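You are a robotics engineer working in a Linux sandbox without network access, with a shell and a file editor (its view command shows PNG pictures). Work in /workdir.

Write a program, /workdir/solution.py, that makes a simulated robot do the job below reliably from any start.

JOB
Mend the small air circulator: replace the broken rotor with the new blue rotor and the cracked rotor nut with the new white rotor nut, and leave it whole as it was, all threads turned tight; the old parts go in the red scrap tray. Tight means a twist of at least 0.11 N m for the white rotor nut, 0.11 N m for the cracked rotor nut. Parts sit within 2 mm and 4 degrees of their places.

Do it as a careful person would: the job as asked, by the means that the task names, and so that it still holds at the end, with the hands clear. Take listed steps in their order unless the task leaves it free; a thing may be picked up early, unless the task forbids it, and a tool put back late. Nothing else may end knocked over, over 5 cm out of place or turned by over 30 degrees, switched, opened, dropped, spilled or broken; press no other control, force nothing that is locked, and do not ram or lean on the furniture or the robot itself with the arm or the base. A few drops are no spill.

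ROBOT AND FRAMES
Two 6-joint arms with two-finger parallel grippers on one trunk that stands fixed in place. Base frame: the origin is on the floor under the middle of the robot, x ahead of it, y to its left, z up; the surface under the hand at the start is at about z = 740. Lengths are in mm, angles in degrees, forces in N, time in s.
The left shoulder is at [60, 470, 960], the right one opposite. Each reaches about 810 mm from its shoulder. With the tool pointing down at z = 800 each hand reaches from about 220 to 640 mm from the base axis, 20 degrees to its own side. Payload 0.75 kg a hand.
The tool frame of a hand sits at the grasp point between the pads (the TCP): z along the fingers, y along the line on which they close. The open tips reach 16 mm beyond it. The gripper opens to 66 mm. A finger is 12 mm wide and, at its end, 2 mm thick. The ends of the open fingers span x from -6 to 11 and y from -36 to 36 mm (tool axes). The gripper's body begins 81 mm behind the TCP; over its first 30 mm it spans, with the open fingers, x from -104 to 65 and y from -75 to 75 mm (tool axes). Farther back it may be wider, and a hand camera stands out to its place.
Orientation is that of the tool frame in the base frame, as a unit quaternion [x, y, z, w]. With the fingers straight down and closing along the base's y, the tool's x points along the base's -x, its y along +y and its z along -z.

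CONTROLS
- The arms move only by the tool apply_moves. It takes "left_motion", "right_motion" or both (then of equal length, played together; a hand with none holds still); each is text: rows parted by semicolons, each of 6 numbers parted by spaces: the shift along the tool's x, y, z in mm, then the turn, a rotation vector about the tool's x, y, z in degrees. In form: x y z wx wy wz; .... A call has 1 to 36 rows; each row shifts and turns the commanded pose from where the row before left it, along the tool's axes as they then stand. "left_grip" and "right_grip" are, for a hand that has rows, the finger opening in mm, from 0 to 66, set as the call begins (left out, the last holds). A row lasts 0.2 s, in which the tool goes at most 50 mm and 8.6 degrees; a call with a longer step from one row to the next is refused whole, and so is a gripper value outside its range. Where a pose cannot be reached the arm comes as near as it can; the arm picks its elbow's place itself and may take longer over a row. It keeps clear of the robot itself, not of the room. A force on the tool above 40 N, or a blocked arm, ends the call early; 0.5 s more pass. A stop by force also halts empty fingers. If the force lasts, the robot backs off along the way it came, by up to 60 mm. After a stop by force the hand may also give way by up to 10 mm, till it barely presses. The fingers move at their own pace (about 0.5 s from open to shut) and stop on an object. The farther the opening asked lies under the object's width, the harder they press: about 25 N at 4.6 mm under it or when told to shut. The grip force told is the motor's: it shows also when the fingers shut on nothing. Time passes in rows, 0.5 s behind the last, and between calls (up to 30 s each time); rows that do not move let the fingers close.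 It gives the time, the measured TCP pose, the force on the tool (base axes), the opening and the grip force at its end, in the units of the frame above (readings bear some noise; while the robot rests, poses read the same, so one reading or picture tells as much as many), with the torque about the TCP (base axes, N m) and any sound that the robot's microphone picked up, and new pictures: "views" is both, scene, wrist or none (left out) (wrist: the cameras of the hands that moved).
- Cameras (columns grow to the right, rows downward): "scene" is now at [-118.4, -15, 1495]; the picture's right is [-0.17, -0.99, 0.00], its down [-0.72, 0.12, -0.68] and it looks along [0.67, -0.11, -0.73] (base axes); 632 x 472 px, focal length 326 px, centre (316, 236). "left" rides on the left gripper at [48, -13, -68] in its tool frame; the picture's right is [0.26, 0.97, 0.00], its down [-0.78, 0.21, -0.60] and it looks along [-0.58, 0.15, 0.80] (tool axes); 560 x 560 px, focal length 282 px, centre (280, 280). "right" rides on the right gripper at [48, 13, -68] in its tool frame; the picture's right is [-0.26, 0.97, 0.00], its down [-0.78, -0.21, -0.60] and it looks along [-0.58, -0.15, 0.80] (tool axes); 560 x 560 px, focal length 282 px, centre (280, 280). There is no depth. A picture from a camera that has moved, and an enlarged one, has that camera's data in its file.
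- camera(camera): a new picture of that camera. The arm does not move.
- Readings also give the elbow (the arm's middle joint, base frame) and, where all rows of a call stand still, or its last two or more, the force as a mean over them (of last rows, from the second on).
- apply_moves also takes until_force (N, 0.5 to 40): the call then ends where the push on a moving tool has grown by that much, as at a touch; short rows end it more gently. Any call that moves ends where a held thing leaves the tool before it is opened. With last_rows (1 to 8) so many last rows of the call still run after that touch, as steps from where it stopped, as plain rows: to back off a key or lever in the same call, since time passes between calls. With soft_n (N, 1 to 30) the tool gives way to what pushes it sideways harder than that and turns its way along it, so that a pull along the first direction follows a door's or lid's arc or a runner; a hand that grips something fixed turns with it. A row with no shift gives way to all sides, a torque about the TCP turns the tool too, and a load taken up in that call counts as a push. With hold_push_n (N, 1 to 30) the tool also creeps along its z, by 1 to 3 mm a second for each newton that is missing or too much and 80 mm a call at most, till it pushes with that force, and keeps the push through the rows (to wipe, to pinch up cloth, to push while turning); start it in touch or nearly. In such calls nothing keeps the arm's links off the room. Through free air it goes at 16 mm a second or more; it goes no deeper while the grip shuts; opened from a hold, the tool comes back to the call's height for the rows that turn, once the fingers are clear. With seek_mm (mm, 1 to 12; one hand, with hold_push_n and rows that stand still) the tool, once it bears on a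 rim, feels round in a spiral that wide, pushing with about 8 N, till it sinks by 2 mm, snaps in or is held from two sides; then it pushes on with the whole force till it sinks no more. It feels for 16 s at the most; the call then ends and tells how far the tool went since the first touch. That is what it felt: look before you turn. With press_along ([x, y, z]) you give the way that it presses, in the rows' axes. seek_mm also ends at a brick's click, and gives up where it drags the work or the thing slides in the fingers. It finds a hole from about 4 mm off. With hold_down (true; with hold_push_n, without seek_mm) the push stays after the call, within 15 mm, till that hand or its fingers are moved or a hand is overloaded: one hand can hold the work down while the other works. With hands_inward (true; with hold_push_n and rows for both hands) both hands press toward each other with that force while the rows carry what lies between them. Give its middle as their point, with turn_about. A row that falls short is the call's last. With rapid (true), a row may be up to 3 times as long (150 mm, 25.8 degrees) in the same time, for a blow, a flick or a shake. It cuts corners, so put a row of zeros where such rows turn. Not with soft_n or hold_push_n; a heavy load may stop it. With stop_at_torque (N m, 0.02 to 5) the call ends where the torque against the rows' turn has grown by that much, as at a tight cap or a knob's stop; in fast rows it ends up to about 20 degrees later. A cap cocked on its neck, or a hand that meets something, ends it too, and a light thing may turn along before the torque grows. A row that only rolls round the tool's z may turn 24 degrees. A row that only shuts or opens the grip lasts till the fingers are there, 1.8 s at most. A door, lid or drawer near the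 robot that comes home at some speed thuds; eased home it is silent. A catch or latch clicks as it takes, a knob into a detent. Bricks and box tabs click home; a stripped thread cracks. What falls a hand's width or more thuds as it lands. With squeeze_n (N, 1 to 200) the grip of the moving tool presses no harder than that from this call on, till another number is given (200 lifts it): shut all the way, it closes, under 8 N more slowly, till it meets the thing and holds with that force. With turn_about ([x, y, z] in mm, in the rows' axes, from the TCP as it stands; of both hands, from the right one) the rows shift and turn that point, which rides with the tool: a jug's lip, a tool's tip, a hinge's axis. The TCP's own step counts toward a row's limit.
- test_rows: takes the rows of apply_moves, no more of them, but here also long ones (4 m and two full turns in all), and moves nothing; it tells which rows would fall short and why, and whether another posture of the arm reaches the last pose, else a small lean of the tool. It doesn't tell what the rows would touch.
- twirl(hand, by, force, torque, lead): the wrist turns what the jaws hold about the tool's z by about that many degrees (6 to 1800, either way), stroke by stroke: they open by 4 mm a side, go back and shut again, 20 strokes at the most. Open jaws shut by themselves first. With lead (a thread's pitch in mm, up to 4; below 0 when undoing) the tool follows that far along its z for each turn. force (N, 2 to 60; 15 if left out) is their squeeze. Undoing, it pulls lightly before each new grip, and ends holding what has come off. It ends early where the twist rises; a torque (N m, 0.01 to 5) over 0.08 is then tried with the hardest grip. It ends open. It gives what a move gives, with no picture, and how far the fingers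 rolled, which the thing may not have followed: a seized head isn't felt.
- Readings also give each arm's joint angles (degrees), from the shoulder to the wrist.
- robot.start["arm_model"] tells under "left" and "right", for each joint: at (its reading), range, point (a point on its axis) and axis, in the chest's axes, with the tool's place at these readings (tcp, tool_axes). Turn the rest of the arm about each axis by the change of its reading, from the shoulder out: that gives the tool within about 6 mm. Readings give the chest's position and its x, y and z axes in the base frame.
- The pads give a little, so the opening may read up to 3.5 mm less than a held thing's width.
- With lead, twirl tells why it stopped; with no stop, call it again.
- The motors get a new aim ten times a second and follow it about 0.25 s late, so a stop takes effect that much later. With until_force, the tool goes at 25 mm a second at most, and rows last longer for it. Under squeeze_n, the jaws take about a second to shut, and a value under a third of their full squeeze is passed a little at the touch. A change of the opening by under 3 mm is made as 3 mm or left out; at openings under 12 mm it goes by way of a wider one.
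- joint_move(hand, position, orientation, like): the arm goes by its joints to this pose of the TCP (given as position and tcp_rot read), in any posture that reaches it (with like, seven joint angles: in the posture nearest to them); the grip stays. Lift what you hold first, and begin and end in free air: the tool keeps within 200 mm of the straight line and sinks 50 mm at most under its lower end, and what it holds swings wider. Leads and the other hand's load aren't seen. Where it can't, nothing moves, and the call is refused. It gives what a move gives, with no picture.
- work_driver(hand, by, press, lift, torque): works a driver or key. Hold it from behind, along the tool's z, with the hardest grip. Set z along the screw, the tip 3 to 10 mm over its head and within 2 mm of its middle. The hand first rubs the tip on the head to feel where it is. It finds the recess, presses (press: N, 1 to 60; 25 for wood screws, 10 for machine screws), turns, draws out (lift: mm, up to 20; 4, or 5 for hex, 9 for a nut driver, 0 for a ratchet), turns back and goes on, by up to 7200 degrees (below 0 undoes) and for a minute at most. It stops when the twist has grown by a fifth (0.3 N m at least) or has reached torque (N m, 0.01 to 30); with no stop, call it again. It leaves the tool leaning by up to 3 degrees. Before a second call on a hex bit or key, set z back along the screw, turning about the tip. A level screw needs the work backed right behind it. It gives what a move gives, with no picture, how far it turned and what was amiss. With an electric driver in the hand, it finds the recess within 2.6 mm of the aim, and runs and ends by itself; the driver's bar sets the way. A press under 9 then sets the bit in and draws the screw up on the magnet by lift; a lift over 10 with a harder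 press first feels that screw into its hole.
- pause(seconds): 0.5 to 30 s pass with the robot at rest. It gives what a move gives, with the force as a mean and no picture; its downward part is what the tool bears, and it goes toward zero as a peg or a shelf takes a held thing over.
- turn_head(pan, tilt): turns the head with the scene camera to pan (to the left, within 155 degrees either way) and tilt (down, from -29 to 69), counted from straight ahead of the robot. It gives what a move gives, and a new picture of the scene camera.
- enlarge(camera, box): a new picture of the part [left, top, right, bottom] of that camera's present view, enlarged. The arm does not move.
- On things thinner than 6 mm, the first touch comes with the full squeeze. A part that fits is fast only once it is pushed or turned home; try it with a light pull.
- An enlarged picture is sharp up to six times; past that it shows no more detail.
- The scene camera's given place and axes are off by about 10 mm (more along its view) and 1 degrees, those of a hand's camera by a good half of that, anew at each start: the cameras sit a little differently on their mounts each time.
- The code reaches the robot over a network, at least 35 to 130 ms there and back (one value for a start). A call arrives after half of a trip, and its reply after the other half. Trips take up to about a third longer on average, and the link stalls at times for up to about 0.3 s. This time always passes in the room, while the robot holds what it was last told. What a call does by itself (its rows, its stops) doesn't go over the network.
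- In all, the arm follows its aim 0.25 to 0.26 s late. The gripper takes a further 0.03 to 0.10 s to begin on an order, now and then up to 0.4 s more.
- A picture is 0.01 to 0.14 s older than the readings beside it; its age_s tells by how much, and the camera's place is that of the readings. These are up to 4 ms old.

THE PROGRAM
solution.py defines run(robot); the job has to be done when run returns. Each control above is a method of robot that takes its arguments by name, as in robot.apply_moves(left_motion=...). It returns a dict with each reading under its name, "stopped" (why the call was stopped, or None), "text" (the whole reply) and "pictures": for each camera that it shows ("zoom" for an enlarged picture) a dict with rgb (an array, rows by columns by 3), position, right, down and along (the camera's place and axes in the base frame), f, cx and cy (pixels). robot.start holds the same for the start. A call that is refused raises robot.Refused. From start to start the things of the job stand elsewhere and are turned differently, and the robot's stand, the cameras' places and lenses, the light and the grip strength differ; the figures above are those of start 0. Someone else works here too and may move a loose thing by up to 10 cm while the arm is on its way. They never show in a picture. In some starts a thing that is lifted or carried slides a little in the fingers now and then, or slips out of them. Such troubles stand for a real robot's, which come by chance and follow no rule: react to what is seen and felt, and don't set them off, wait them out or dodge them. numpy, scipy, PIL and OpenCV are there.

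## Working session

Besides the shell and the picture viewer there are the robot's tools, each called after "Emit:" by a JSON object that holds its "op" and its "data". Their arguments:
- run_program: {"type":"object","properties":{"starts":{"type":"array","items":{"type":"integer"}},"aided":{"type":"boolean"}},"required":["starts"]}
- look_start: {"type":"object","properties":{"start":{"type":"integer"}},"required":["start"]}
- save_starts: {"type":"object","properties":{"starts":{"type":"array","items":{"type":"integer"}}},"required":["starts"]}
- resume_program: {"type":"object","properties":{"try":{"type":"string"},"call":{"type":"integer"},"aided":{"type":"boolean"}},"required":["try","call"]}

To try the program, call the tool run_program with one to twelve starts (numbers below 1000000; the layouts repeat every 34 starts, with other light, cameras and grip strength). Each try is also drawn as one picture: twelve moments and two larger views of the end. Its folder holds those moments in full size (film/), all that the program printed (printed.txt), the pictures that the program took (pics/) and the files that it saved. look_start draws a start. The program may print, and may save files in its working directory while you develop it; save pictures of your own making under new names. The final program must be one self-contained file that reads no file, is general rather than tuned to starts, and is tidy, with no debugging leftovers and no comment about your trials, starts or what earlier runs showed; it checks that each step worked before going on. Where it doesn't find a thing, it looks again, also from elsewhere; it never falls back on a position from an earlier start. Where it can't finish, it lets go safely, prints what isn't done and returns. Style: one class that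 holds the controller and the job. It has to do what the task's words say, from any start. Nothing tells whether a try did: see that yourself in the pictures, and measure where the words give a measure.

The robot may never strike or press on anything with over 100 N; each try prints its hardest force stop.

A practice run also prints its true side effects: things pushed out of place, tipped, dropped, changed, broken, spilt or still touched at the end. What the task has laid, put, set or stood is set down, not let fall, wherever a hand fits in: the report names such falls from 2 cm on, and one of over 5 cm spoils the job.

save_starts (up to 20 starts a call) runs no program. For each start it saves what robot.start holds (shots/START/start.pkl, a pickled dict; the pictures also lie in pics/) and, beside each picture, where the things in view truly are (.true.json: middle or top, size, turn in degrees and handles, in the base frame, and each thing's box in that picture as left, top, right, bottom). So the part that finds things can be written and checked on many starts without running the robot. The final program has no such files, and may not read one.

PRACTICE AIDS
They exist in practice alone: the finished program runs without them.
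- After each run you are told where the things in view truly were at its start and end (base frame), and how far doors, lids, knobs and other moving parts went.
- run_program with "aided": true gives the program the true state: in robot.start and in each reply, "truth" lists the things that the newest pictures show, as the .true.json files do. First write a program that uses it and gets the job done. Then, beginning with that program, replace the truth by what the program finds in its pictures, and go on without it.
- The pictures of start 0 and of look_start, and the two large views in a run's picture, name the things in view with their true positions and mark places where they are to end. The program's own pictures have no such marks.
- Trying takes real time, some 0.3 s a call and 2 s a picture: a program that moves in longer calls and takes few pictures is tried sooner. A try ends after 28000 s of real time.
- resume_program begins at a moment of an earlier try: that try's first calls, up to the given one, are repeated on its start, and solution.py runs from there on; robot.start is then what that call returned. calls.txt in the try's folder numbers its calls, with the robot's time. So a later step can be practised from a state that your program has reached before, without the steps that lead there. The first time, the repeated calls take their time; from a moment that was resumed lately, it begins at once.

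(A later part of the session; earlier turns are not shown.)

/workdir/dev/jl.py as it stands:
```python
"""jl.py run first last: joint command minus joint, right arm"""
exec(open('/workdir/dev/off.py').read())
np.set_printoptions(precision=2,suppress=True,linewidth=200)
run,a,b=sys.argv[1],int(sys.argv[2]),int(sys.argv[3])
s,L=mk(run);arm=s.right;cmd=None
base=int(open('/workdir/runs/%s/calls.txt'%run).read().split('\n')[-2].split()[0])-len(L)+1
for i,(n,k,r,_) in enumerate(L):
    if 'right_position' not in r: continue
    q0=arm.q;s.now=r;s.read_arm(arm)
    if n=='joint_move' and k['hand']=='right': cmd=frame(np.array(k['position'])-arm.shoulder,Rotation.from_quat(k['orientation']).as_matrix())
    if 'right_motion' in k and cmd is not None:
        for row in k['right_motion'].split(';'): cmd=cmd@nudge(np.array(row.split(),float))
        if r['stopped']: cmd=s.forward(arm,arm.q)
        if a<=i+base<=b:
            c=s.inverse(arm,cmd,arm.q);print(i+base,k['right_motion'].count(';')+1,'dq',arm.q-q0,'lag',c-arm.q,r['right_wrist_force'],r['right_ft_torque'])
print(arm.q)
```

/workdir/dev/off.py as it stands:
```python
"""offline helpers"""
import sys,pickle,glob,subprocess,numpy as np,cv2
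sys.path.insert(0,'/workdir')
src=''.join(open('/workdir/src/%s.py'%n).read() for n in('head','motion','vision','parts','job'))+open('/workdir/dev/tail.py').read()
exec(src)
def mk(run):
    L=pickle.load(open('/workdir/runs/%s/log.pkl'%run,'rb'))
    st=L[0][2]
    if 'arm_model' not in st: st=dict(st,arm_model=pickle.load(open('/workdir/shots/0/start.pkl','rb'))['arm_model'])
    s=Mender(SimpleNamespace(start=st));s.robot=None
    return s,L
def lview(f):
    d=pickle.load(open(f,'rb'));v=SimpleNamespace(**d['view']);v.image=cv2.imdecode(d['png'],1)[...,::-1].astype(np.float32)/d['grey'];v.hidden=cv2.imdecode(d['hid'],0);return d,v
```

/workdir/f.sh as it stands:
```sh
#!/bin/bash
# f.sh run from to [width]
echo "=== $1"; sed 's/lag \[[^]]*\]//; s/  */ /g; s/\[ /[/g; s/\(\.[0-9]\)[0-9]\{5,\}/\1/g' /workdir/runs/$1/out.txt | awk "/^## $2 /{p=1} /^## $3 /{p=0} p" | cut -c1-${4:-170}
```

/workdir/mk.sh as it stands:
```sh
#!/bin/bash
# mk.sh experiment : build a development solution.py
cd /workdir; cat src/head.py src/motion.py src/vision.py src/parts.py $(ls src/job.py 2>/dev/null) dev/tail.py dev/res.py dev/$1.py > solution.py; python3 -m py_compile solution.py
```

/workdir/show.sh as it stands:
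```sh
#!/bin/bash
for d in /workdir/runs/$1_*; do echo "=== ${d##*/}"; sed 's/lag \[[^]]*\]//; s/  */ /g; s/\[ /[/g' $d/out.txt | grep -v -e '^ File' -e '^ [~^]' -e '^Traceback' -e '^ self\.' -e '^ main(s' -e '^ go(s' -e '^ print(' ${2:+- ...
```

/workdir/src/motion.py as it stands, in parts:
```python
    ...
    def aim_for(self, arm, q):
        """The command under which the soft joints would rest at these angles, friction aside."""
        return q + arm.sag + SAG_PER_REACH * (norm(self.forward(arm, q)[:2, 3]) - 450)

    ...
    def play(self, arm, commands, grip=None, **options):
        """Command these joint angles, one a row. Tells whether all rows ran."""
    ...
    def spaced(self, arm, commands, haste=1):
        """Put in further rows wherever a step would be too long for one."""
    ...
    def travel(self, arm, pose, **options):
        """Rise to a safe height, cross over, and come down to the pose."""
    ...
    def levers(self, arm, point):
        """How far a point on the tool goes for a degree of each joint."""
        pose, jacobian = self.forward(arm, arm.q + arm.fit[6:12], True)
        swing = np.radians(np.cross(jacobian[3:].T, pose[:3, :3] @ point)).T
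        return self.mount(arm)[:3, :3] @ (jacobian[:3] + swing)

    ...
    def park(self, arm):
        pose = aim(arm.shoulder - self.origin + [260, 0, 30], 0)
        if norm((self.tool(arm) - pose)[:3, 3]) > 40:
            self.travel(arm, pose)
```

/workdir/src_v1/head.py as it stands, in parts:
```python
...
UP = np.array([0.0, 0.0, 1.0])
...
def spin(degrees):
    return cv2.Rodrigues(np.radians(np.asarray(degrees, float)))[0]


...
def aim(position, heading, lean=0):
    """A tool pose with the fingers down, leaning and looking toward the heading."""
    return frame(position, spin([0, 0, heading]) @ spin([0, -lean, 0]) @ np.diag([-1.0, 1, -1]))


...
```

```bash
cd /workdir && ./f.sh 053_start9 1 7 175 | grep -v "approach\|dump" | head -120
```

```text
=== 053_start9
## 1 drawing the first guard pin
 184 loc fan h33 s1.00 o0 [-1.3 -3.1 -0.4] y33.6 t0.0 T [-1, -3, 0] y33 t0
 185 loc guard pin h38 s1.00 o0 [49.4 -79.8 93. ] y33.6 t0.0 T [50, -80, 93] y33 t0
 194 lower [50. -79.5 113.7] to 104.8/8: 111.8/1.5 109.9/2.2 109.0/4.5 109.0/6.4 109.1/7.5 109.0/9.9 [52.3 -79.2]
 SOUND 195 pop
 shut 195 pt [51.9 -78.1 108.7] F [-2.5 -0.6 9.5] Mz 0.00 gap 14.1
 196 creep [52.3 -79.2 114. ] 0 err [-1.1 0.7 -3.5] Fz -1.8
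 197 creep [52.3 -79.2 114. ] -2 err [-0.8 0.8 -1.5] Fz -2.6
 202 hold guard pin h19 s0.95 o0 d [0.2 0.1 -0. ] [-0.8 -0.2 1. ] [-128.4 -244. 26.2] y11.1 t0.5 T [-128, -244, 26] y11 t2
 203 loc pin holder h48 s1.00 o0 [-130. -245.1 0.1] y0.0 t0.0 T 
 settle [-4.3 -1.1 2.5] 8 [2.2 0.1 -0. ] [1. -0.3 0.1] fr [22 55 55 10 15 25]
 214 lower [-126.4 -244.9 15.4] to 10.6/3: 11.9/0.8 10.0/2.7 [-129.5 -245.4]
 217 lower [-129.5 -245.4 10. ] to 2.6/3: 7.4/2.3 4.7/2.6 2.2/1.6 [-129.6 -245.4]
## 2 drawing the second guard pin
 224 loc fan h55 s0.98 o1 [-0.6 -3.4 -0.3] y33.1 t0.3 T [-1, -3, 0] y33 t0
 225 loc guard pin h38 s1.00 o0 [-51.2 74.3 93. ] y33.1 t0.0 T [-51, 74, 93] y33 t0
 234 lower [-52.1 72.9 113.2] to 104.2/8: 110.2/0.7 109.3/3.1 109.2/3.7 109.2/8.1 109.2/8.2 109.0/12.0 [-51. 74.2]
 shut 235 pt [-51.1 74.3 108.5] F [-3.5 -3.4 9.1] Mz 0.01 gap 14.4
 236 creep [-51. 74.2 114. ] 0 err [-1.3 -0.6 -5.2] Fz -5.5
 237 creep [-51. 74.2 114. ] -2 err [-1.4 -0.7 -5.2] Fz -5.3
 238 creep [-51. 74.2 114. ] -4 err [-2.2 -1.4 -4.9] Fz -7.2
 239 creep [-51. 74.2 114. ] -6 err [-1.2 -0.7 -4.9] Fz -7.7
 240 creep [-51. 74.2 114. ] -8 err [-1.2 -1.1 -4.5] Fz -7.7
 240 lower [-52.2 73. 109.6] to 109.0/3: [-52.2 73. ]
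 249 lower [-51. 74.8 117.1] to 104.2/12: 115.2/1.2 112.9/0.7 111.7/1.1 109.8/1.2 109.3/3.8 109.3/7.4 109.0/11.9 108.9/15.0 [-49.2 76.3]
 SOUND 250 pop
 shut 250 pt [-48.5 75.8 108.9] F [-2.8 -3.7 14.8] Mz -0.05 gap 14.1
 251 creep [-49.2 76.3 113.9] 0 err [0.2 -0.7 -4.2] Fz -2.1
 252 creep [-49.2 76.3 113.9] -2 err [0. -0.8 -2.5] Fz -3.3
 253 creep [-49.2 76.3 113.9] -4 err [0.2 -1. -0.7] Fz -3.9
 258 hold guard pin h15 s0.79 o0 d [-0.5 -1.4 0. ] [0.6 0.4 0.1] [-130.8 -186.1 26.1] y24.6 t0.9 T [-131, -186, 26] y23 t1
 259 loc pin holder h36 s1.00 o0 [-129.9 -184.8 0.1] y-0.0 t0.0 T 
 settle [-1.6 -1.9 1.5] 5 [-1.1 0.2 0. ] [0.2 0.3 -0.1] fr [15 55 55 10 7 25]
 267 lower [-127.6 -183.6 14.9] to 10.6/3: 12.4/2.2 10.1/2.6 [-130.2 -184.8]
 271 lower [-130.2 -184.8 10.1] to 2.6/3: 8.3/2.8 5.7/1.7 3.4/1.4 2.9/1.7 [-129.6 -184.9]
## 3 lifting off the guard
 277 loc fan h101 s1.00 o1 [-1.4 -1.9 -0.2] y33.7 t0.2 T [-1, -3, 0] y34 t0
 278 loc guard h41 s1.00 o0 [-1.6 -2.2 94. ] y33.7 t0.0 T [-2, -3, 94] y34 t0
 shut 282 pt [-1.1 -3.1 132.4] F [-2.4 -1.5 0.1] Mz -0.05 gap 40.7
 287 hold guard h92 s0.89 o0 d [0.2 -0. -0. ] [0.3 0. 0.6] [-20.4 -419.2 19.5] y-0.1 t0.2 T [-20, -419, 19] y0 t0
## 4 fitting the guard
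 294 loc fan h118 s0.89 o0 [-1.4 -2.9 -0.1] y33.7 t0.1 T [-1, -3, 0] y34 t0
 294 loc fan h118 s0.89 o0 [-1.4 -2.9 -0.1] y33.7 t0.1 T [-1, -3, 0] y34 t0
 298 loc guard h41 s1.00 o0 [-20.2 -419.5 -9.3] y-0.0 t0.1 T [-20, -419, -9] y0 t0
 shut 302 pt [-19.9 -419.4 29.5] F [-1.9 0.3 0.3] Mz -0.04 gap 40.7
 307 hold guard h80 s0.81 o0 d [0.2 0. -0. ] [0.1 -0.2 -0.2] [-2.3 -4.5 115.8] y33.7 t0.6 T [-3, -5, 115] y34 t1
 settle [-2.3 -2. 2.4] 8 [1.2 1.1 0. ] [-2.2 -1.5 0.3] fr [30 55 55 10 7 25]
 318 lower [-3. -3.9 104.3] to 99.4/3: 101.3/-1.0 99.6/-0.9 [-5.4 -5.8]
 320 lower [-5.4 -5.8 99.6] to 94.2/3: 99.6/4.0 99.6/5.5 [-4.4 -4.8]
 326 lower [-1.4 -4.7 98.4] to 92.0/4: 95.6/0.2 94.6/1.2 94.4/2.2 94.3/3.7 93.7/5.7 [-0.6 -3.8]
 333 loc fan h100 s0.98 o1 [-0.4 -2.9 -0.2] y33.7 t0.2 T [-1, -3, 0] y34 t0
 333 loc fan h100 s0.98 o0 [-0.4 -2.9 -0.2] y33.7 t0.2 T [-1, -3, 0] y34 t0
## 5 fitting the second guard pin
 337 loc guard pin h37 s1.00 o1 [-129.4 -184.8 1.6] y25.3 t0.0 T [-130, -185, 1] y24 t0
 343 lower [-130.7 -185.6 22.4] to 13.4/4: 19.1/1.9 16.6/14.5 16.3/11.0 [-130.4 -185.6]
 shut 344 pt [-130. -185.9 16.2] F [-4.1 -4.3 13.5] Mz -0.01 gap 14.1
 345 creep [-130.4 -185.6 21.3] 0 err [0.7 0.4 -0.9] Fz -5.2
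 350 hold guard pin h22 s1.00 o0 d [0.2 0.8 -0. ] [0.3 -0. 2.4] [-50.9 74.3 116.7] y34.5 t0.5 T [-51, 74, 117] y33 t2
 351 loc fan h37 s0.97 o0 [-0.8 -3.5 0. ] y33.8 t0.0 T [-1, -3, 0] y34 t0
 settle [0.7 0.7 4.8] 1 [0.1 0.4 0.6] fr [30 55 55 10 7 25]
 355 lower [-51.5 73.9 108.2] to 102.6/3: 104.6/0.7 102.7/-0.7 [-51.8 73.3]
 360 lower [-51.8 73.3 102.7] to 94.6/3: 101.0/0.6 99.1/1.1 97.9/0.8 96.1/0.6 94.5/1.4 [-52. 74.1]
 366 loc fan h49 s0.94 o0 [-1. -2.9 -0.3] y33.3 t0.1 T [-1, -3, 0] y34 t0
 367 loc guard pin h37 s1.00 o1 [-52.2 74. 93.7] y33.3 t0.1 T [-52, 73, 94] y21 t0
 376 lower [-53.2 73.7 122.7] to 113.6/8: 119.7/-0.1 119.6/1.2 119.1/2.8 119.0/6.5 119.0/8.5 [-51.4 76.1]
 SOUND 380 snap
 382 lower [-51.4 76.1 119. ] to 113.6/16: 119.0/3.1 119.0/7.4 118.6/11.2 117.6/15.8 117.6/16.1 117.5/19.4 [-51.5 77.1]
## 6 fitting the first guard pin
 389 loc guard pin h37 s1.00 o1 [-130. -244.6 1.7] y11.5 t0.0 T [-130, -245, 1] y12 t0
 396 lower [-130.3 -245.2 22.3] to 13.3/4: 19.9/2.2 17.2/4.8 16.1/14.7 15.7/22.7 [-130. -245.7]
 shut 397 pt [-130.6 -244.7 15.7] F [-7.7 -1.2 23.8] Mz 0.07 gap 14.1
 398 creep [-130. -245.7 20.7] 0 err [0.1 0.1 -0.1] Fz -2.4
 403 hold guard pin h21 s1.00 o1 d [0.4 0.9 0. ] [0. -0.2 3.7] [50. -79.1 114.6] y34.6 t1.0 T [50, -79, 115] y36 t1
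 404 loc fan h27 s1.00 o0 [-1.4 -3.1 -0.1] y33.4 t0.0 T [-2, -3, 0] y33 t0
 settle [-0.7 -1.1 0.1] 3 [-0.6 0.2 0.1] [-0. 0.3 -0. ] fr [41 55 55 10 7 25]
 412 lower [50. -79.3 107.3] to 102.3/3: 105.7/0.6 105.5/1.9 105.4/1.1 101.7/0.8 [48.6 -79.9]
 419 lower [48.6 -79.9 101.7] to 94.3/3: 101.7/1.3 100.1/1.2 98.5/1.2 97.5/1.9 96.0/2.1 95.1/1.7 94.8/2.3 [49.9 -79.3]
 424 loc fan h31 s0.94 o1 [-2.3 -3.4 -0.2] y34.4 t0.0 T [-2, -3, 0] y33 t0
 425 loc guard pin h38 s1.00 o1 [48.7 -79.5 93.6] y34.4 t0.1 T [49, -80, 94] y39 t0
 SOUND 436 snap
 438 lower [49.2 -80.1 122.5] to 113.3/8: 122.4/1.3 120.3/1.5 119.6/1.8 118.8/4.5 117.7/7.7 117.7/7.0 117.6/10.2 [50.3 -79.3]
```

```bash
cd /workdir && python3 dev/jl.py 053_start9 308 320 | cut -c1-110; python3 dev/jl.py 053_start9 204 214 | cut -c1-110;python3 dev/jl.py 053_start9 406 419 | cut -c1-110
```

```text
308 3 dq [ 0.02  0.34  1.29  0.11 -1.88 -0.1 ] lag [-0.24 -0.33 -0.22  0.29 -0.07 -0.26] [-0.2, 1.3, 1.3] [-0.
309 1 dq [ 0.    0.35 -0.    0.3  -1.13 -0.3 ] lag [ 0.05 -0.48 -0.59 -0.01  0.22  0.04] [-0.3, -0.9, 1.2] [-0
310 1 dq [ 0.   -0.03  0.    0.1   0.42 -0.1 ] lag [-0.3  -0.97 -0.59 -0.11  0.1   0.14] [1.5, 1.7, -0.4] [0.0
311 1 dq [-0.13  0.02  0.01 -0.01  0.    0.  ] lag [-0.33 -0.98 -0.61 -0.1  -0.1   0.14] [1.3, 1.8, 0.9] [-0.0
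312 1 dq [-0.01 -0.    0.01 -0.    0.01  0.  ] lag [-0.37 -0.98 -0.61 -0.09 -0.2   0.14] [0.2, -0.2, -0.4] [0.
313 1 dq [-0.1   0.01 -0.01 -0.   -0.01  0.  ] lag [-0.33 -0.98 -0.6  -0.09 -0.3   0.14] [-1.0, -1.5, -1.0] [0
314 1 dq [ 0.03  0.03 -0.01 -0.09 -0.52  0.2 ] lag [ 0.27 -1.01 -0.6  -0.01  0.14 -0.06] [0.7, 1.4, 0.1] [0.02
315 1 dq [ 0.07 -0.    0.01 -0.01  0.01  0.  ] lag [ 0.25 -1.01 -0.6   0.    0.56 -0.06] [2.0, 0.1, -0.6] [0.0
316 1 dq [ 0.01 -0.04 -0.    0.    1.01 -0.  ] lag [-0.06 -0.97 -0.6   0.   -0.18 -0.06] [-2.9, -3.4, -0.4] [0
317 1 dq [-0.    0.39 -0.01 -0.    0.2   0.  ] lag [-0.05 -0.58 -0.59  0.   -0.14 -0.06] [-4.1, -3.3, -1.0] [0
318 1 dq [ 0.    0.19  0.05  0.    0.2  -0.  ] lag [-0.06 -0.46 -0.69 -0.   -0.13 -0.06] [-3.5, -2.4, -0.9] [0
319 1 dq [-0.01  0.01 -0.03 -0.   -0.29 -0.  ] lag [-0.05 -0.2  -0.61  0.    0.15 -0.06] [-2.7, -3.0, 4.0] [0.
320 1 dq [-0.03  0.09 -0.15  0.09  0.17  0.  ] lag [-0.03 -0.14 -0.36 -0.08 -0.32 -0.06] [-4.7, -3.2, 5.5] [0.
[  7.21 -17.   121.04  -2.19  73.02   7.4 ]
204 3 dq [-0.58  1.37  0.95  0.61 -2.36 -1.1 ] lag [-0.37  0.01  0.22 -0.02 -0.5   0.02] [0.1, 1.4, 1.0] [-0.0
205 1 dq [ 0.05  0.55  0.03  0.18 -1.6  -0.3 ] lag [ 0.33  0.08 -0.37 -0.2  -0.15  0.32] [-1.0, -1.2, 2.2] [-0
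206 1 dq [-0.43  0.15 -0.01  0.12  0.11 -0.1 ] lag [-0.12 -0.67 -0.36 -0.33 -0.37  0.41] [1.0, 0.7, -2.6] [0.0
207 1 dq [ 0.34 -0.01  0.02 -0.19 -0.49 -0.1 ] lag [ 0.3  -0.51 -0.39 -0.14 -0.03  0.1 ] [0.8, -0.1, -2.5] [0.
208 1 dq [ 0.2   0.01 -0.02  0.26  0.49 -0.2 ] lag [ 0.18 -0.52 -0.36 -0.41 -0.07  0.3 ] [0.2, 0.6, -0.2] [-0.
209 1 dq [-0.22  0.   -0.01  0.23 -0.01 -0.1 ] lag [-0.26 -0.52 -0.35 -0.23 -0.33  0.4 ] [-0.4, 0.4, 0.0] [-0.
210 1 dq [-0.2  -0.01  0.02 -0.04  0.01 -0.2 ] lag [-0.18 -0.51 -0.37 -0.2  -0.47  0.2 ] [-0.2, -0.4, -1.0] [-
211 1 dq [ 0.03  0.03 -0.04  0.01 -0.73  0.1 ] lag [ 0.28 -0.54 -0.33 -0.21  0.09  0.1 ] [-0.2, -0.8, 0.1] [0.
212 1 dq [ 0.09 -0.04  0.02 -0.3   0.32 -0.  ] lag [ 0.23 -0.5  -0.35  0.1   0.3   0.1 ] [0.4, -0.2, -0.6] [0.
213 1 dq [-0.01  0.85  0.06  0.1  -0.24 -0.1 ] lag [ 0.03 -0.31 -0.4  -0.    0.3   0.2 ] [-1.7, 0.0, 0.8] [0.0
214 1 dq [ 0.    0.5  -0.04  0.   -0.17 -0.  ] lag [ 0.03 -0.19 -0.4   0.    0.23  0.2 ] [-0.8, -0.8, 2.7] [0.
[  7.21 -17.   121.04  -2.19  73.02   7.4 ]
406 1 dq [ 0.04  0.02  0.03  0.28 -0.59 -0.1 ] lag [ 0.35 -1.25 -0.41  0.03  0.21 -0.29] [1.9, 0.4, 0.5] [-0.0
407 1 dq [ 0.02 -0.03  0.02 -0.09  0.36 -0.1 ] lag [-0.45 -1.22 -0.43  0.12  0.07 -0.19] [0.1, 0.2, -0.4] [0.0
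408 1 dq [ 0.02 -0.01  0.02 -0.09 -0.18 -0.  ] lag [-0.5  -1.21 -0.46  0.21  0.04 -0.19] [-0.4, 0.4, -0.4] [0.
409 1 dq [-0.04  0.22 -0.01  0.08  0.08  0.  ] lag [-0.04 -0.65 -0.44  0.13 -0.04 -0.19] [-3.2, -1.8, 0.6] [-0
410 1 dq [ 0.02  0.02  0.02  0.01 -0.3  -0.  ] lag [-0.06 -0.43 -0.44  0.12  0.25 -0.19] [-0.8, -0.9, 1.9] [-0
411 1 dq [ 0.   0.  -0.   0.  -0.1 -0. ] lag [-0.06 -0.29 -0.36  0.12  0.18 -0.19] [-0.7, -0.8, 1.1] [-0.07, 0
412 1 dq [-0.01  0.49 -0.01 -0.    0.4   0.  ] lag [-0.06 -0.64 -0.25  0.12 -0.21 -0.19] [-2.6, -1.1, 0.8] [0.
413 1 dq [-0.01 -0.    0.   -0.   -0.1   0.  ] lag [-0.05 -0.43 -0.45  0.12 -0.02 -0.19] [-1.1, -1.0, 1.3] [-0
414 1 dq [-0.02  0.21 -0.01 -0.01 -0.11  0.  ] lag [-0.03 -0.5  -0.35  0.13 -0.02 -0.19] [-1.6, -0.6, 1.2] [-0
415 1 dq [ 0.03  0.21 -0.01  0.01 -0.11 -0.  ] lag [-0.06 -0.48 -0.32  0.12 -0.02 -0.19] [-1.2, -1.0, 1.2] [-0
416 1 dq [-0.02  0.11  0.03 -0.01 -0.18 -0.  ] lag [-0.04 -0.35 -0.33  0.13  0.05 -0.19] [0.0, 0.3, 1.9] [-0.0
417 1 dq [ 0.03  0.19 -0.    0.01 -0.2  -0.  ] lag [-0.08 -0.37 -0.28  0.12  0.06 -0.19] [-0.3, 1.0, 2.1] [-0.
418 1 dq [-0.03  0.07  0.09 -0.01 -0.2   0.  ] lag [-0.05 -0.25 -0.34  0.13  0.08 -0.19] [-0.2, -0.5, 1.7] [-0
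419 1 dq [-0.01  0.04 -0.01 -0.   -0.02  0.  ] lag [-0.05 -0.3  -0.3   0.13  0.1  -0.19] [-0.6, 0.0, 2.3] [-0.
[  7.21 -17.   121.04  -2.19  73.02   7.4 ]
```

```bash
cd /workdir && grep -il "dither\|shake\|degauss\|wiggle\|jiggle" dev/*.py; grep -i -h -A6 "def .*\(dither\|shake\|degauss\|wiggle\|jiggle\)" dev/*.py | head -40; cat > dev/w4.py <<'EOF'
def main(s):
    a=s.right;s.park(s.left);s.origin=np.array([450.,-150,749]);rng=np.random.default_rng(1)
    s.travel(a,aim([-20,-20,200],35));q0=a.q.copy();base=s.aim_for(a,q0)
    A=np.array([.6,1,1,.6,.8,.6])
    pats={'step':[0],'side':[-1,-1,-.5,0],'slow':[-1,-1,-.8,-.6,-.4,-.25,-.1,0],'deg4':[1,-.75,.5,-.25,0],'deg8':[1,-.9,.8,-.7,.55,-.4,.25,-.12,0],
          'deg8x2':[1,1,-.85,-.85,.7,.7,-.55,-.55,.4,.4,-.25,-.25,.1,0]}
    np.set_printoptions(precision=2,suppress=True)
    for use in ([1,0,0,1,1,0],[1,1,1,1,1,1]):
      for n,p in pats.items():
        E=[];X=[]
        for k in range(9):
            g=base+rng.uniform(-1,1,6)*[.2,.2,.2,.2,.4,.2]*use
            s.play(a,s.spaced(a,[g+A*use*x for x in p]));E.append(g-s.aim_for(a,a.q))
            X.append(s.levers(a,16*UP)@E[-1])
        E=np.array(E[1:]);X=np.array(X[1:])@spin([0,0,35])
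        print(use[1],'%-6s'%n,'mean',E.mean(0),'sd',E.std(0),'rtz',X.std(0))
EOF
./mk.sh w4
```

```text
dev/w2.py
```

Emit:
{"op": "run_program", "data": {"starts": [9,7,20]}}

```text
start 9: the program ran to its end; ended at 218 s after 112 calls; force stops 0; side effects: none; picture: runs/054_start9/film.png
truly, at the start (base frame, mm): blue rotor middle [470.0, -11.0, 763.0], turned -90.0 degrees; front guard middle [420.0, -185.0, 864.0], turned -90.0 degrees; white rotor nut middle [427.0, -346.0, 758.0], turned 66.0 degrees; guard pin middle [420.0, -93.0, 854.0], turned -90.0 degrees; guard pin middle [420.0, -277.0, 854.0], turned -90.0 degrees; broken rotor middle [413.0, -188.0, 835.0], turned -90.0 degrees; red scrap tray top [400.0, 169.0, 753.0], turned -90.0 degrees; small fan body middle [420.0, -185.0, 804.0], turned -90.0 degrees; fan parts board middle [400.0, -120.0, 750.0], turned -90.0 degrees; red scrap tray middle [400.0, 169.0, 760.0], turned -90.0 degrees; small air circulator leaflet middle [708.0, -196.0, 873.0], turned -97.0 degrees
truly, at the end (base frame, mm): blue rotor middle [470.0, -11.0, 763.0], turned -90.0 degrees; front guard middle [420.0, -185.0, 864.0], turned -90.0 degrees; white rotor nut middle [427.0, -346.0, 758.0], turned 66.0 degrees; guard pin middle [420.0, -93.0, 854.0], turned -90.0 degrees; guard pin middle [420.0, -277.0, 854.0], turned -90.0 degrees; broken rotor middle [413.0, -188.0, 835.0], turned -90.0 degrees; red scrap tray top [400.0, 169.0, 753.0], turned -90.0 degrees; small fan body middle [420.0, -185.0, 804.0], turned -90.0 degrees; fan parts board middle [400.0, -120.0, 750.0], turned -90.0 degrees; small air circulator leaflet middle [708.0, -196.0, 873.0], turned -97.0 degrees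; red scrap tray middle [400.0, 169.0, 760.0], turned -90.0 degrees

start 7: the program ran to its end; ended at 216 s after 112 calls; force stops 0; side effects: none; picture: runs/054_start7/film.png
truly, at the start (base frame, mm): blue rotor middle [520.0, 139.0, 763.0], turned -90.0 degrees; front guard middle [470.0, -35.0, 864.0], turned -90.0 degrees; white rotor nut middle [310.0, -227.0, 758.0], turned 81.0 degrees; guard pin middle [470.0, 57.0, 854.0], turned -90.0 degrees; guard pin middle [470.0, -127.0, 854.0], turned -90.0 degrees; broken rotor middle [463.0, -38.0, 835.0], turned -90.0 degrees; cracked rotor nut middle [470.0, -35.0, 858.0], turned -90.0 degrees; red scrap tray top [450.0, 319.0, 753.0], turned -90.0 degrees; small fan body middle [470.0, -35.0, 804.0], turned -90.0 degrees; fan parts board middle [450.0, 30.0, 750.0], turned -90.0 degrees; red scrap tray middle [450.0, 319.0, 760.0], turned -90.0 degrees
truly, at the end (base frame, mm): blue rotor middle [520.0, 139.0, 763.0], turned -90.0 degrees; front guard middle [470.0, -35.0, 864.0], turned -90.0 degrees; white rotor nut middle [310.0, -227.0, 758.0], turned 81.0 degrees; guard pin middle [470.0, 57.0, 854.0], turned -90.0 degrees; guard pin middle [470.0, -127.0, 854.0], turned -90.0 degrees; broken rotor middle [463.0, -38.0, 835.0], turned -90.0 degrees; red scrap tray top [450.0, 319.0, 753.0], turned -90.0 degrees; small fan body middle [470.0, -35.0, 804.0], turned -90.0 degrees; fan parts board middle [450.0, 30.0, 750.0], turned -90.0 degrees; red scrap tray middle [450.0, 319.0, 760.0], turned -90.0 degrees; small air circulator leaflet middle [767.0, -82.0, 873.0], turned -81.0 degrees

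start 20: the program ran to its end; ended at 223 s after 112 calls; force stops 0; side effects: none; picture: runs/054_start20/film.png
truly, at the start (base frame, mm): blue rotor middle [499.0, 98.0, 763.0], turned -90.0 degrees; front guard middle [470.0, -85.0, 864.0], turned -90.0 degrees; white rotor nut middle [335.0, -107.0, 758.0], turned -148.0 degrees; guard pin middle [470.0, 7.0, 854.0], turned -90.0 degrees; guard pin middle [470.0, -177.0, 854.0], turned -90.0 degrees; broken rotor middle [463.0, -88.0, 835.0], turned -90.0 degrees; red scrap tray top [450.0, 269.0, 753.0], turned -90.0 degrees; small fan body middle [470.0, -85.0, 804.0], turned -90.0 degrees; fan parts board middle [450.0, -20.0, 750.0], turned -90.0 degrees; red scrap tray middle [450.0, 269.0, 760.0], turned -90.0 degrees
truly, at the end (base frame, mm): blue rotor middle [499.0, 98.0, 763.0], turned -90.0 degrees; front guard middle [470.0, -85.0, 864.0], turned -90.0 degrees; white rotor nut middle [335.0, -107.0, 758.0], turned -148.0 degrees; guard pin middle [470.0, 7.0, 854.0], turned -90.0 degrees; guard pin middle [470.0, -177.0, 854.0], turned -90.0 degrees; broken rotor middle [463.0, -88.0, 835.0], turned -90.0 degrees; cracked rotor nut middle [470.0, -85.0, 858.0], turned -90.0 degrees; red scrap tray top [450.0, 269.0, 753.0], turned -90.0 degrees; small fan body middle [470.0, -85.0, 804.0], turned -90.0 degrees; fan parts board middle [450.0, -20.0, 750.0], turned -90.0 degrees; red scrap tray middle [450.0, 269.0, 760.0], turned -90.0 degrees; small air circulator leaflet middle [765.0, -8.0, 873.0], turned -100.0 degrees
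```

```bash
cd /workdir && ./show.sh 054
```

```text
=== 054_start20
0 step mean [0. -0.1 0.1 -0.01 -0.11 -0. ] sd [0.12 0.01 0.01 0.09 0.2 0. ] rtz [0.77 1.09 0.09]
0 side mean [0.21 -0.09 0.25 0.27 0.08 -0.06] sd [0.04 0.01 0.05 0.14 0.17 0.05] rtz [0.67 0.59 0.2 ]
0 slow mean [0.35 -0.08 -0.07 0.16 0.07 0.11] sd [0.06 0.02 0.17 0.14 0.22 0.03] rtz [0.34 0.64 0.96]
0 deg4 mean [-0.04 -0.08 0.06 0.01 -0.01 0.19] sd [0.12 0.02 0.08 0.07 0.19 0.03] rtz [0.65 0.99 0.35]
0 deg8 mean [-0.04 -0.09 -0.07 -0.1 0.02 0.1 ] sd [0.09 0.02 0.07 0.11 0.19 0. ] rtz [0.73 0.51 0.43]
0 deg8x2 mean [-0.01 -0.09 -0.33 -0.08 0.25 0.2 ] sd [0.05 0.01 0.1 0.12 0.18 0. ] rtz [0.61 0.46 0.45]
1 step mean [0.09 -0.15 -0.54 0.07 0.46 0.23] sd [0.11 0.1 0.09 0.08 0.11 0.11] rtz [0.48 1.1 0.58]
1 side mean [0.25 0.2 -0.2 0.09 0.41 0.46] sd [0.08 0.08 0.19 0.06 0.14 0.13] rtz [0.72 0.84 1.19]
1 slow mean [0.24 0.4 -0.01 0.03 0.28 0.46] sd [0.06 0.13 0.19 0.09 0.19 0.09] rtz [0.52 0.58 1.67]
1 deg4 mean [-0.2 -0.24 -0.06 0.04 0.18 -0.03] sd [0.06 0.15 0.27 0.07 0.16 0.1 ] rtz [1.12 0.62 0.57]
1 deg8 mean [-0.14 -0.48 -0.07 -0.02 0.16 0.04] sd [0.08 0.12 0.2 0.11 0.13 0.12] rtz [1.09 0.58 1.62]
1 deg8x2 mean [-0.02 -0.04 -0.42 -0.08 0.16 0.14] sd [0.06 0.15 0.25 0.09 0.23 0.09] rtz [1.1 0.48 0.85]
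real time 123 cpu 1
=== 054_start7
0 step mean [0.03 -0.01 0.09 -0.02 -0.13 0.04] sd [0.12 0.01 0.01 0.1 0.19 0.05] rtz [0.72 1.04 0.11]
0 side mean [0.28 -0.02 0.06 0.24 0.18 0.09] sd [0.04 0.02 0.11 0.08 0.15 0.03] rtz [0.73 0.25 0.62]
0 slow mean [0.26 -0.03 -0.35 0.14 0.4 0.01] sd [0.08 0.02 0.09 0.17 0.21 0.03] rtz [0.9 0.44 0.44]
0 deg4 mean [-0.09 -0.04 -0.44 0.11 0.23 0. ] sd [0.06 0.01 0.02 0.07 0.11 0. ] rtz [0.47 0.49 0.12]
0 deg8 mean [-0.03 -0.05 -0.51 0.04 0.31 0.1 ] sd [0.04 0.01 0.08 0.07 0.19 0. ] rtz [0.76 0.31 0.47]
0 deg8x2 mean [0.05 -0.05 -0.91 0.06 0.5 0.14] sd [0.06 0.01 0.09 0.06 0.22 0.05] rtz [0.77 0.39 0.45]
1 step mean [0.14 -0.08 -0.91 0.09 0.4 0.23] sd [0.09 0.09 0.07 0.06 0.19 0.11] rtz [0.72 0.76 0.53]
1 side mean [0.28 0.66 -0.74 0.13 0.59 0.43] sd [0.06 0.06 0.09 0.09 0.1 0.15] rtz [0.42 0.33 0.68]
1 slow mean [0.3 0.65 -0.6 0.08 0.36 0.51] sd [0.05 0.08 0.14 0.07 0.22 0.1 ] rtz [0.74 0.43 1.02]
1 deg4 mean [0.01 0.21 -0.75 0.05 0.17 0.05] sd [0.06 0.07 0.13 0.07 0.08 0.11] rtz [0.56 0.5 0.81]
1 deg8 mean [0.08 0.01 -0.72 -0.02 0.08 0.21] sd [0.05 0.13 0.18 0.06 0.11 0.09] rtz [0.95 0.49 0.94]
1 deg8x2 mean [0.13 0.18 -0.74 -0.07 0.05 0.21] sd [0.04 0.19 0.13 0.05 0.15 0.08] rtz [0.84 0.53 1.34]
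real time 119 cpu 1
=== 054_start9
0 step mean [-0.05 0. 0.02 0.03 0.03 0.01] sd [0.12 0.01 0.03 0.13 0.26 0.03] rtz [0.87 1.03 0.16]
0 side mean [0.32 0.01 0.12 0.09 0.08 0.01] sd [0.1 0.01 0.06 0.13 0.15 0.08] rtz [0.74 0.44 0.32]
0 slow mean [0.38 0. 0.14 0.02 0.04 0.09] sd [0.07 0.02 0.01 0.12 0.17 0.06] rtz [0.63 0.66 0.12]
0 deg4 mean [0.05 0.01 0.11 -0.08 0.08 0.18] sd [0.09 0.02 0.03 0.11 0.11 0.04] rtz [0.5 0.97 0.14]
0 deg8 mean [0.05 -0.01 0.02 -0.11 0.09 0.16] sd [0.09 0.03 0.1 0.07 0.21 0.07] rtz [0.98 0.8 0.43]
0 deg8x2 mean [0.02 -0.25 0.22 -0.09 -0.02 0.05] sd [0.09 0.09 0.1 0.08 0.11 0.07] rtz [0.77 0.67 0.32]
1 step mean [0.21 -0.34 0.3 -0.1 -0.11 0.16] sd [0.11 0.09 0.08 0.06 0.17 0.1 ] rtz [0.48 0.98 0.51]
1 side mean [0.31 -0.31 0.75 0.1 -0.04 0.33] sd [0.1 0.04 0.25 0.14 0.18 0.15] rtz [0.69 1. 1.39]
1 slow mean [0.23 -0.17 0.81 0.06 -0.05 0.27] sd [0.04 0.08 0.12 0.07 0.17 0.1 ] rtz [0.76 0.54 1. ]
1 deg4 mean [-0.14 -0.67 0.54 0.04 0.05 -0.02] sd [0.1 0.15 0.23 0.12 0.15 0.1 ] rtz [0.84 0.71 1.35]
1 deg8 mean [-0.07 -1.06 0.62 0.04 -0.03 -0.14] sd [0.05 0.12 0.17 0.06 0.11 0.1 ] rtz [0.97 0.31 1.42]
1 deg8x2 mean [-0.09 -0.91 0.66 0.09 0. -0.19] sd [0.12 0.12 0.21 0.1 0.16 0.18] rtz [1.31 1.01 0.99]
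real time 119 cpu 1
```

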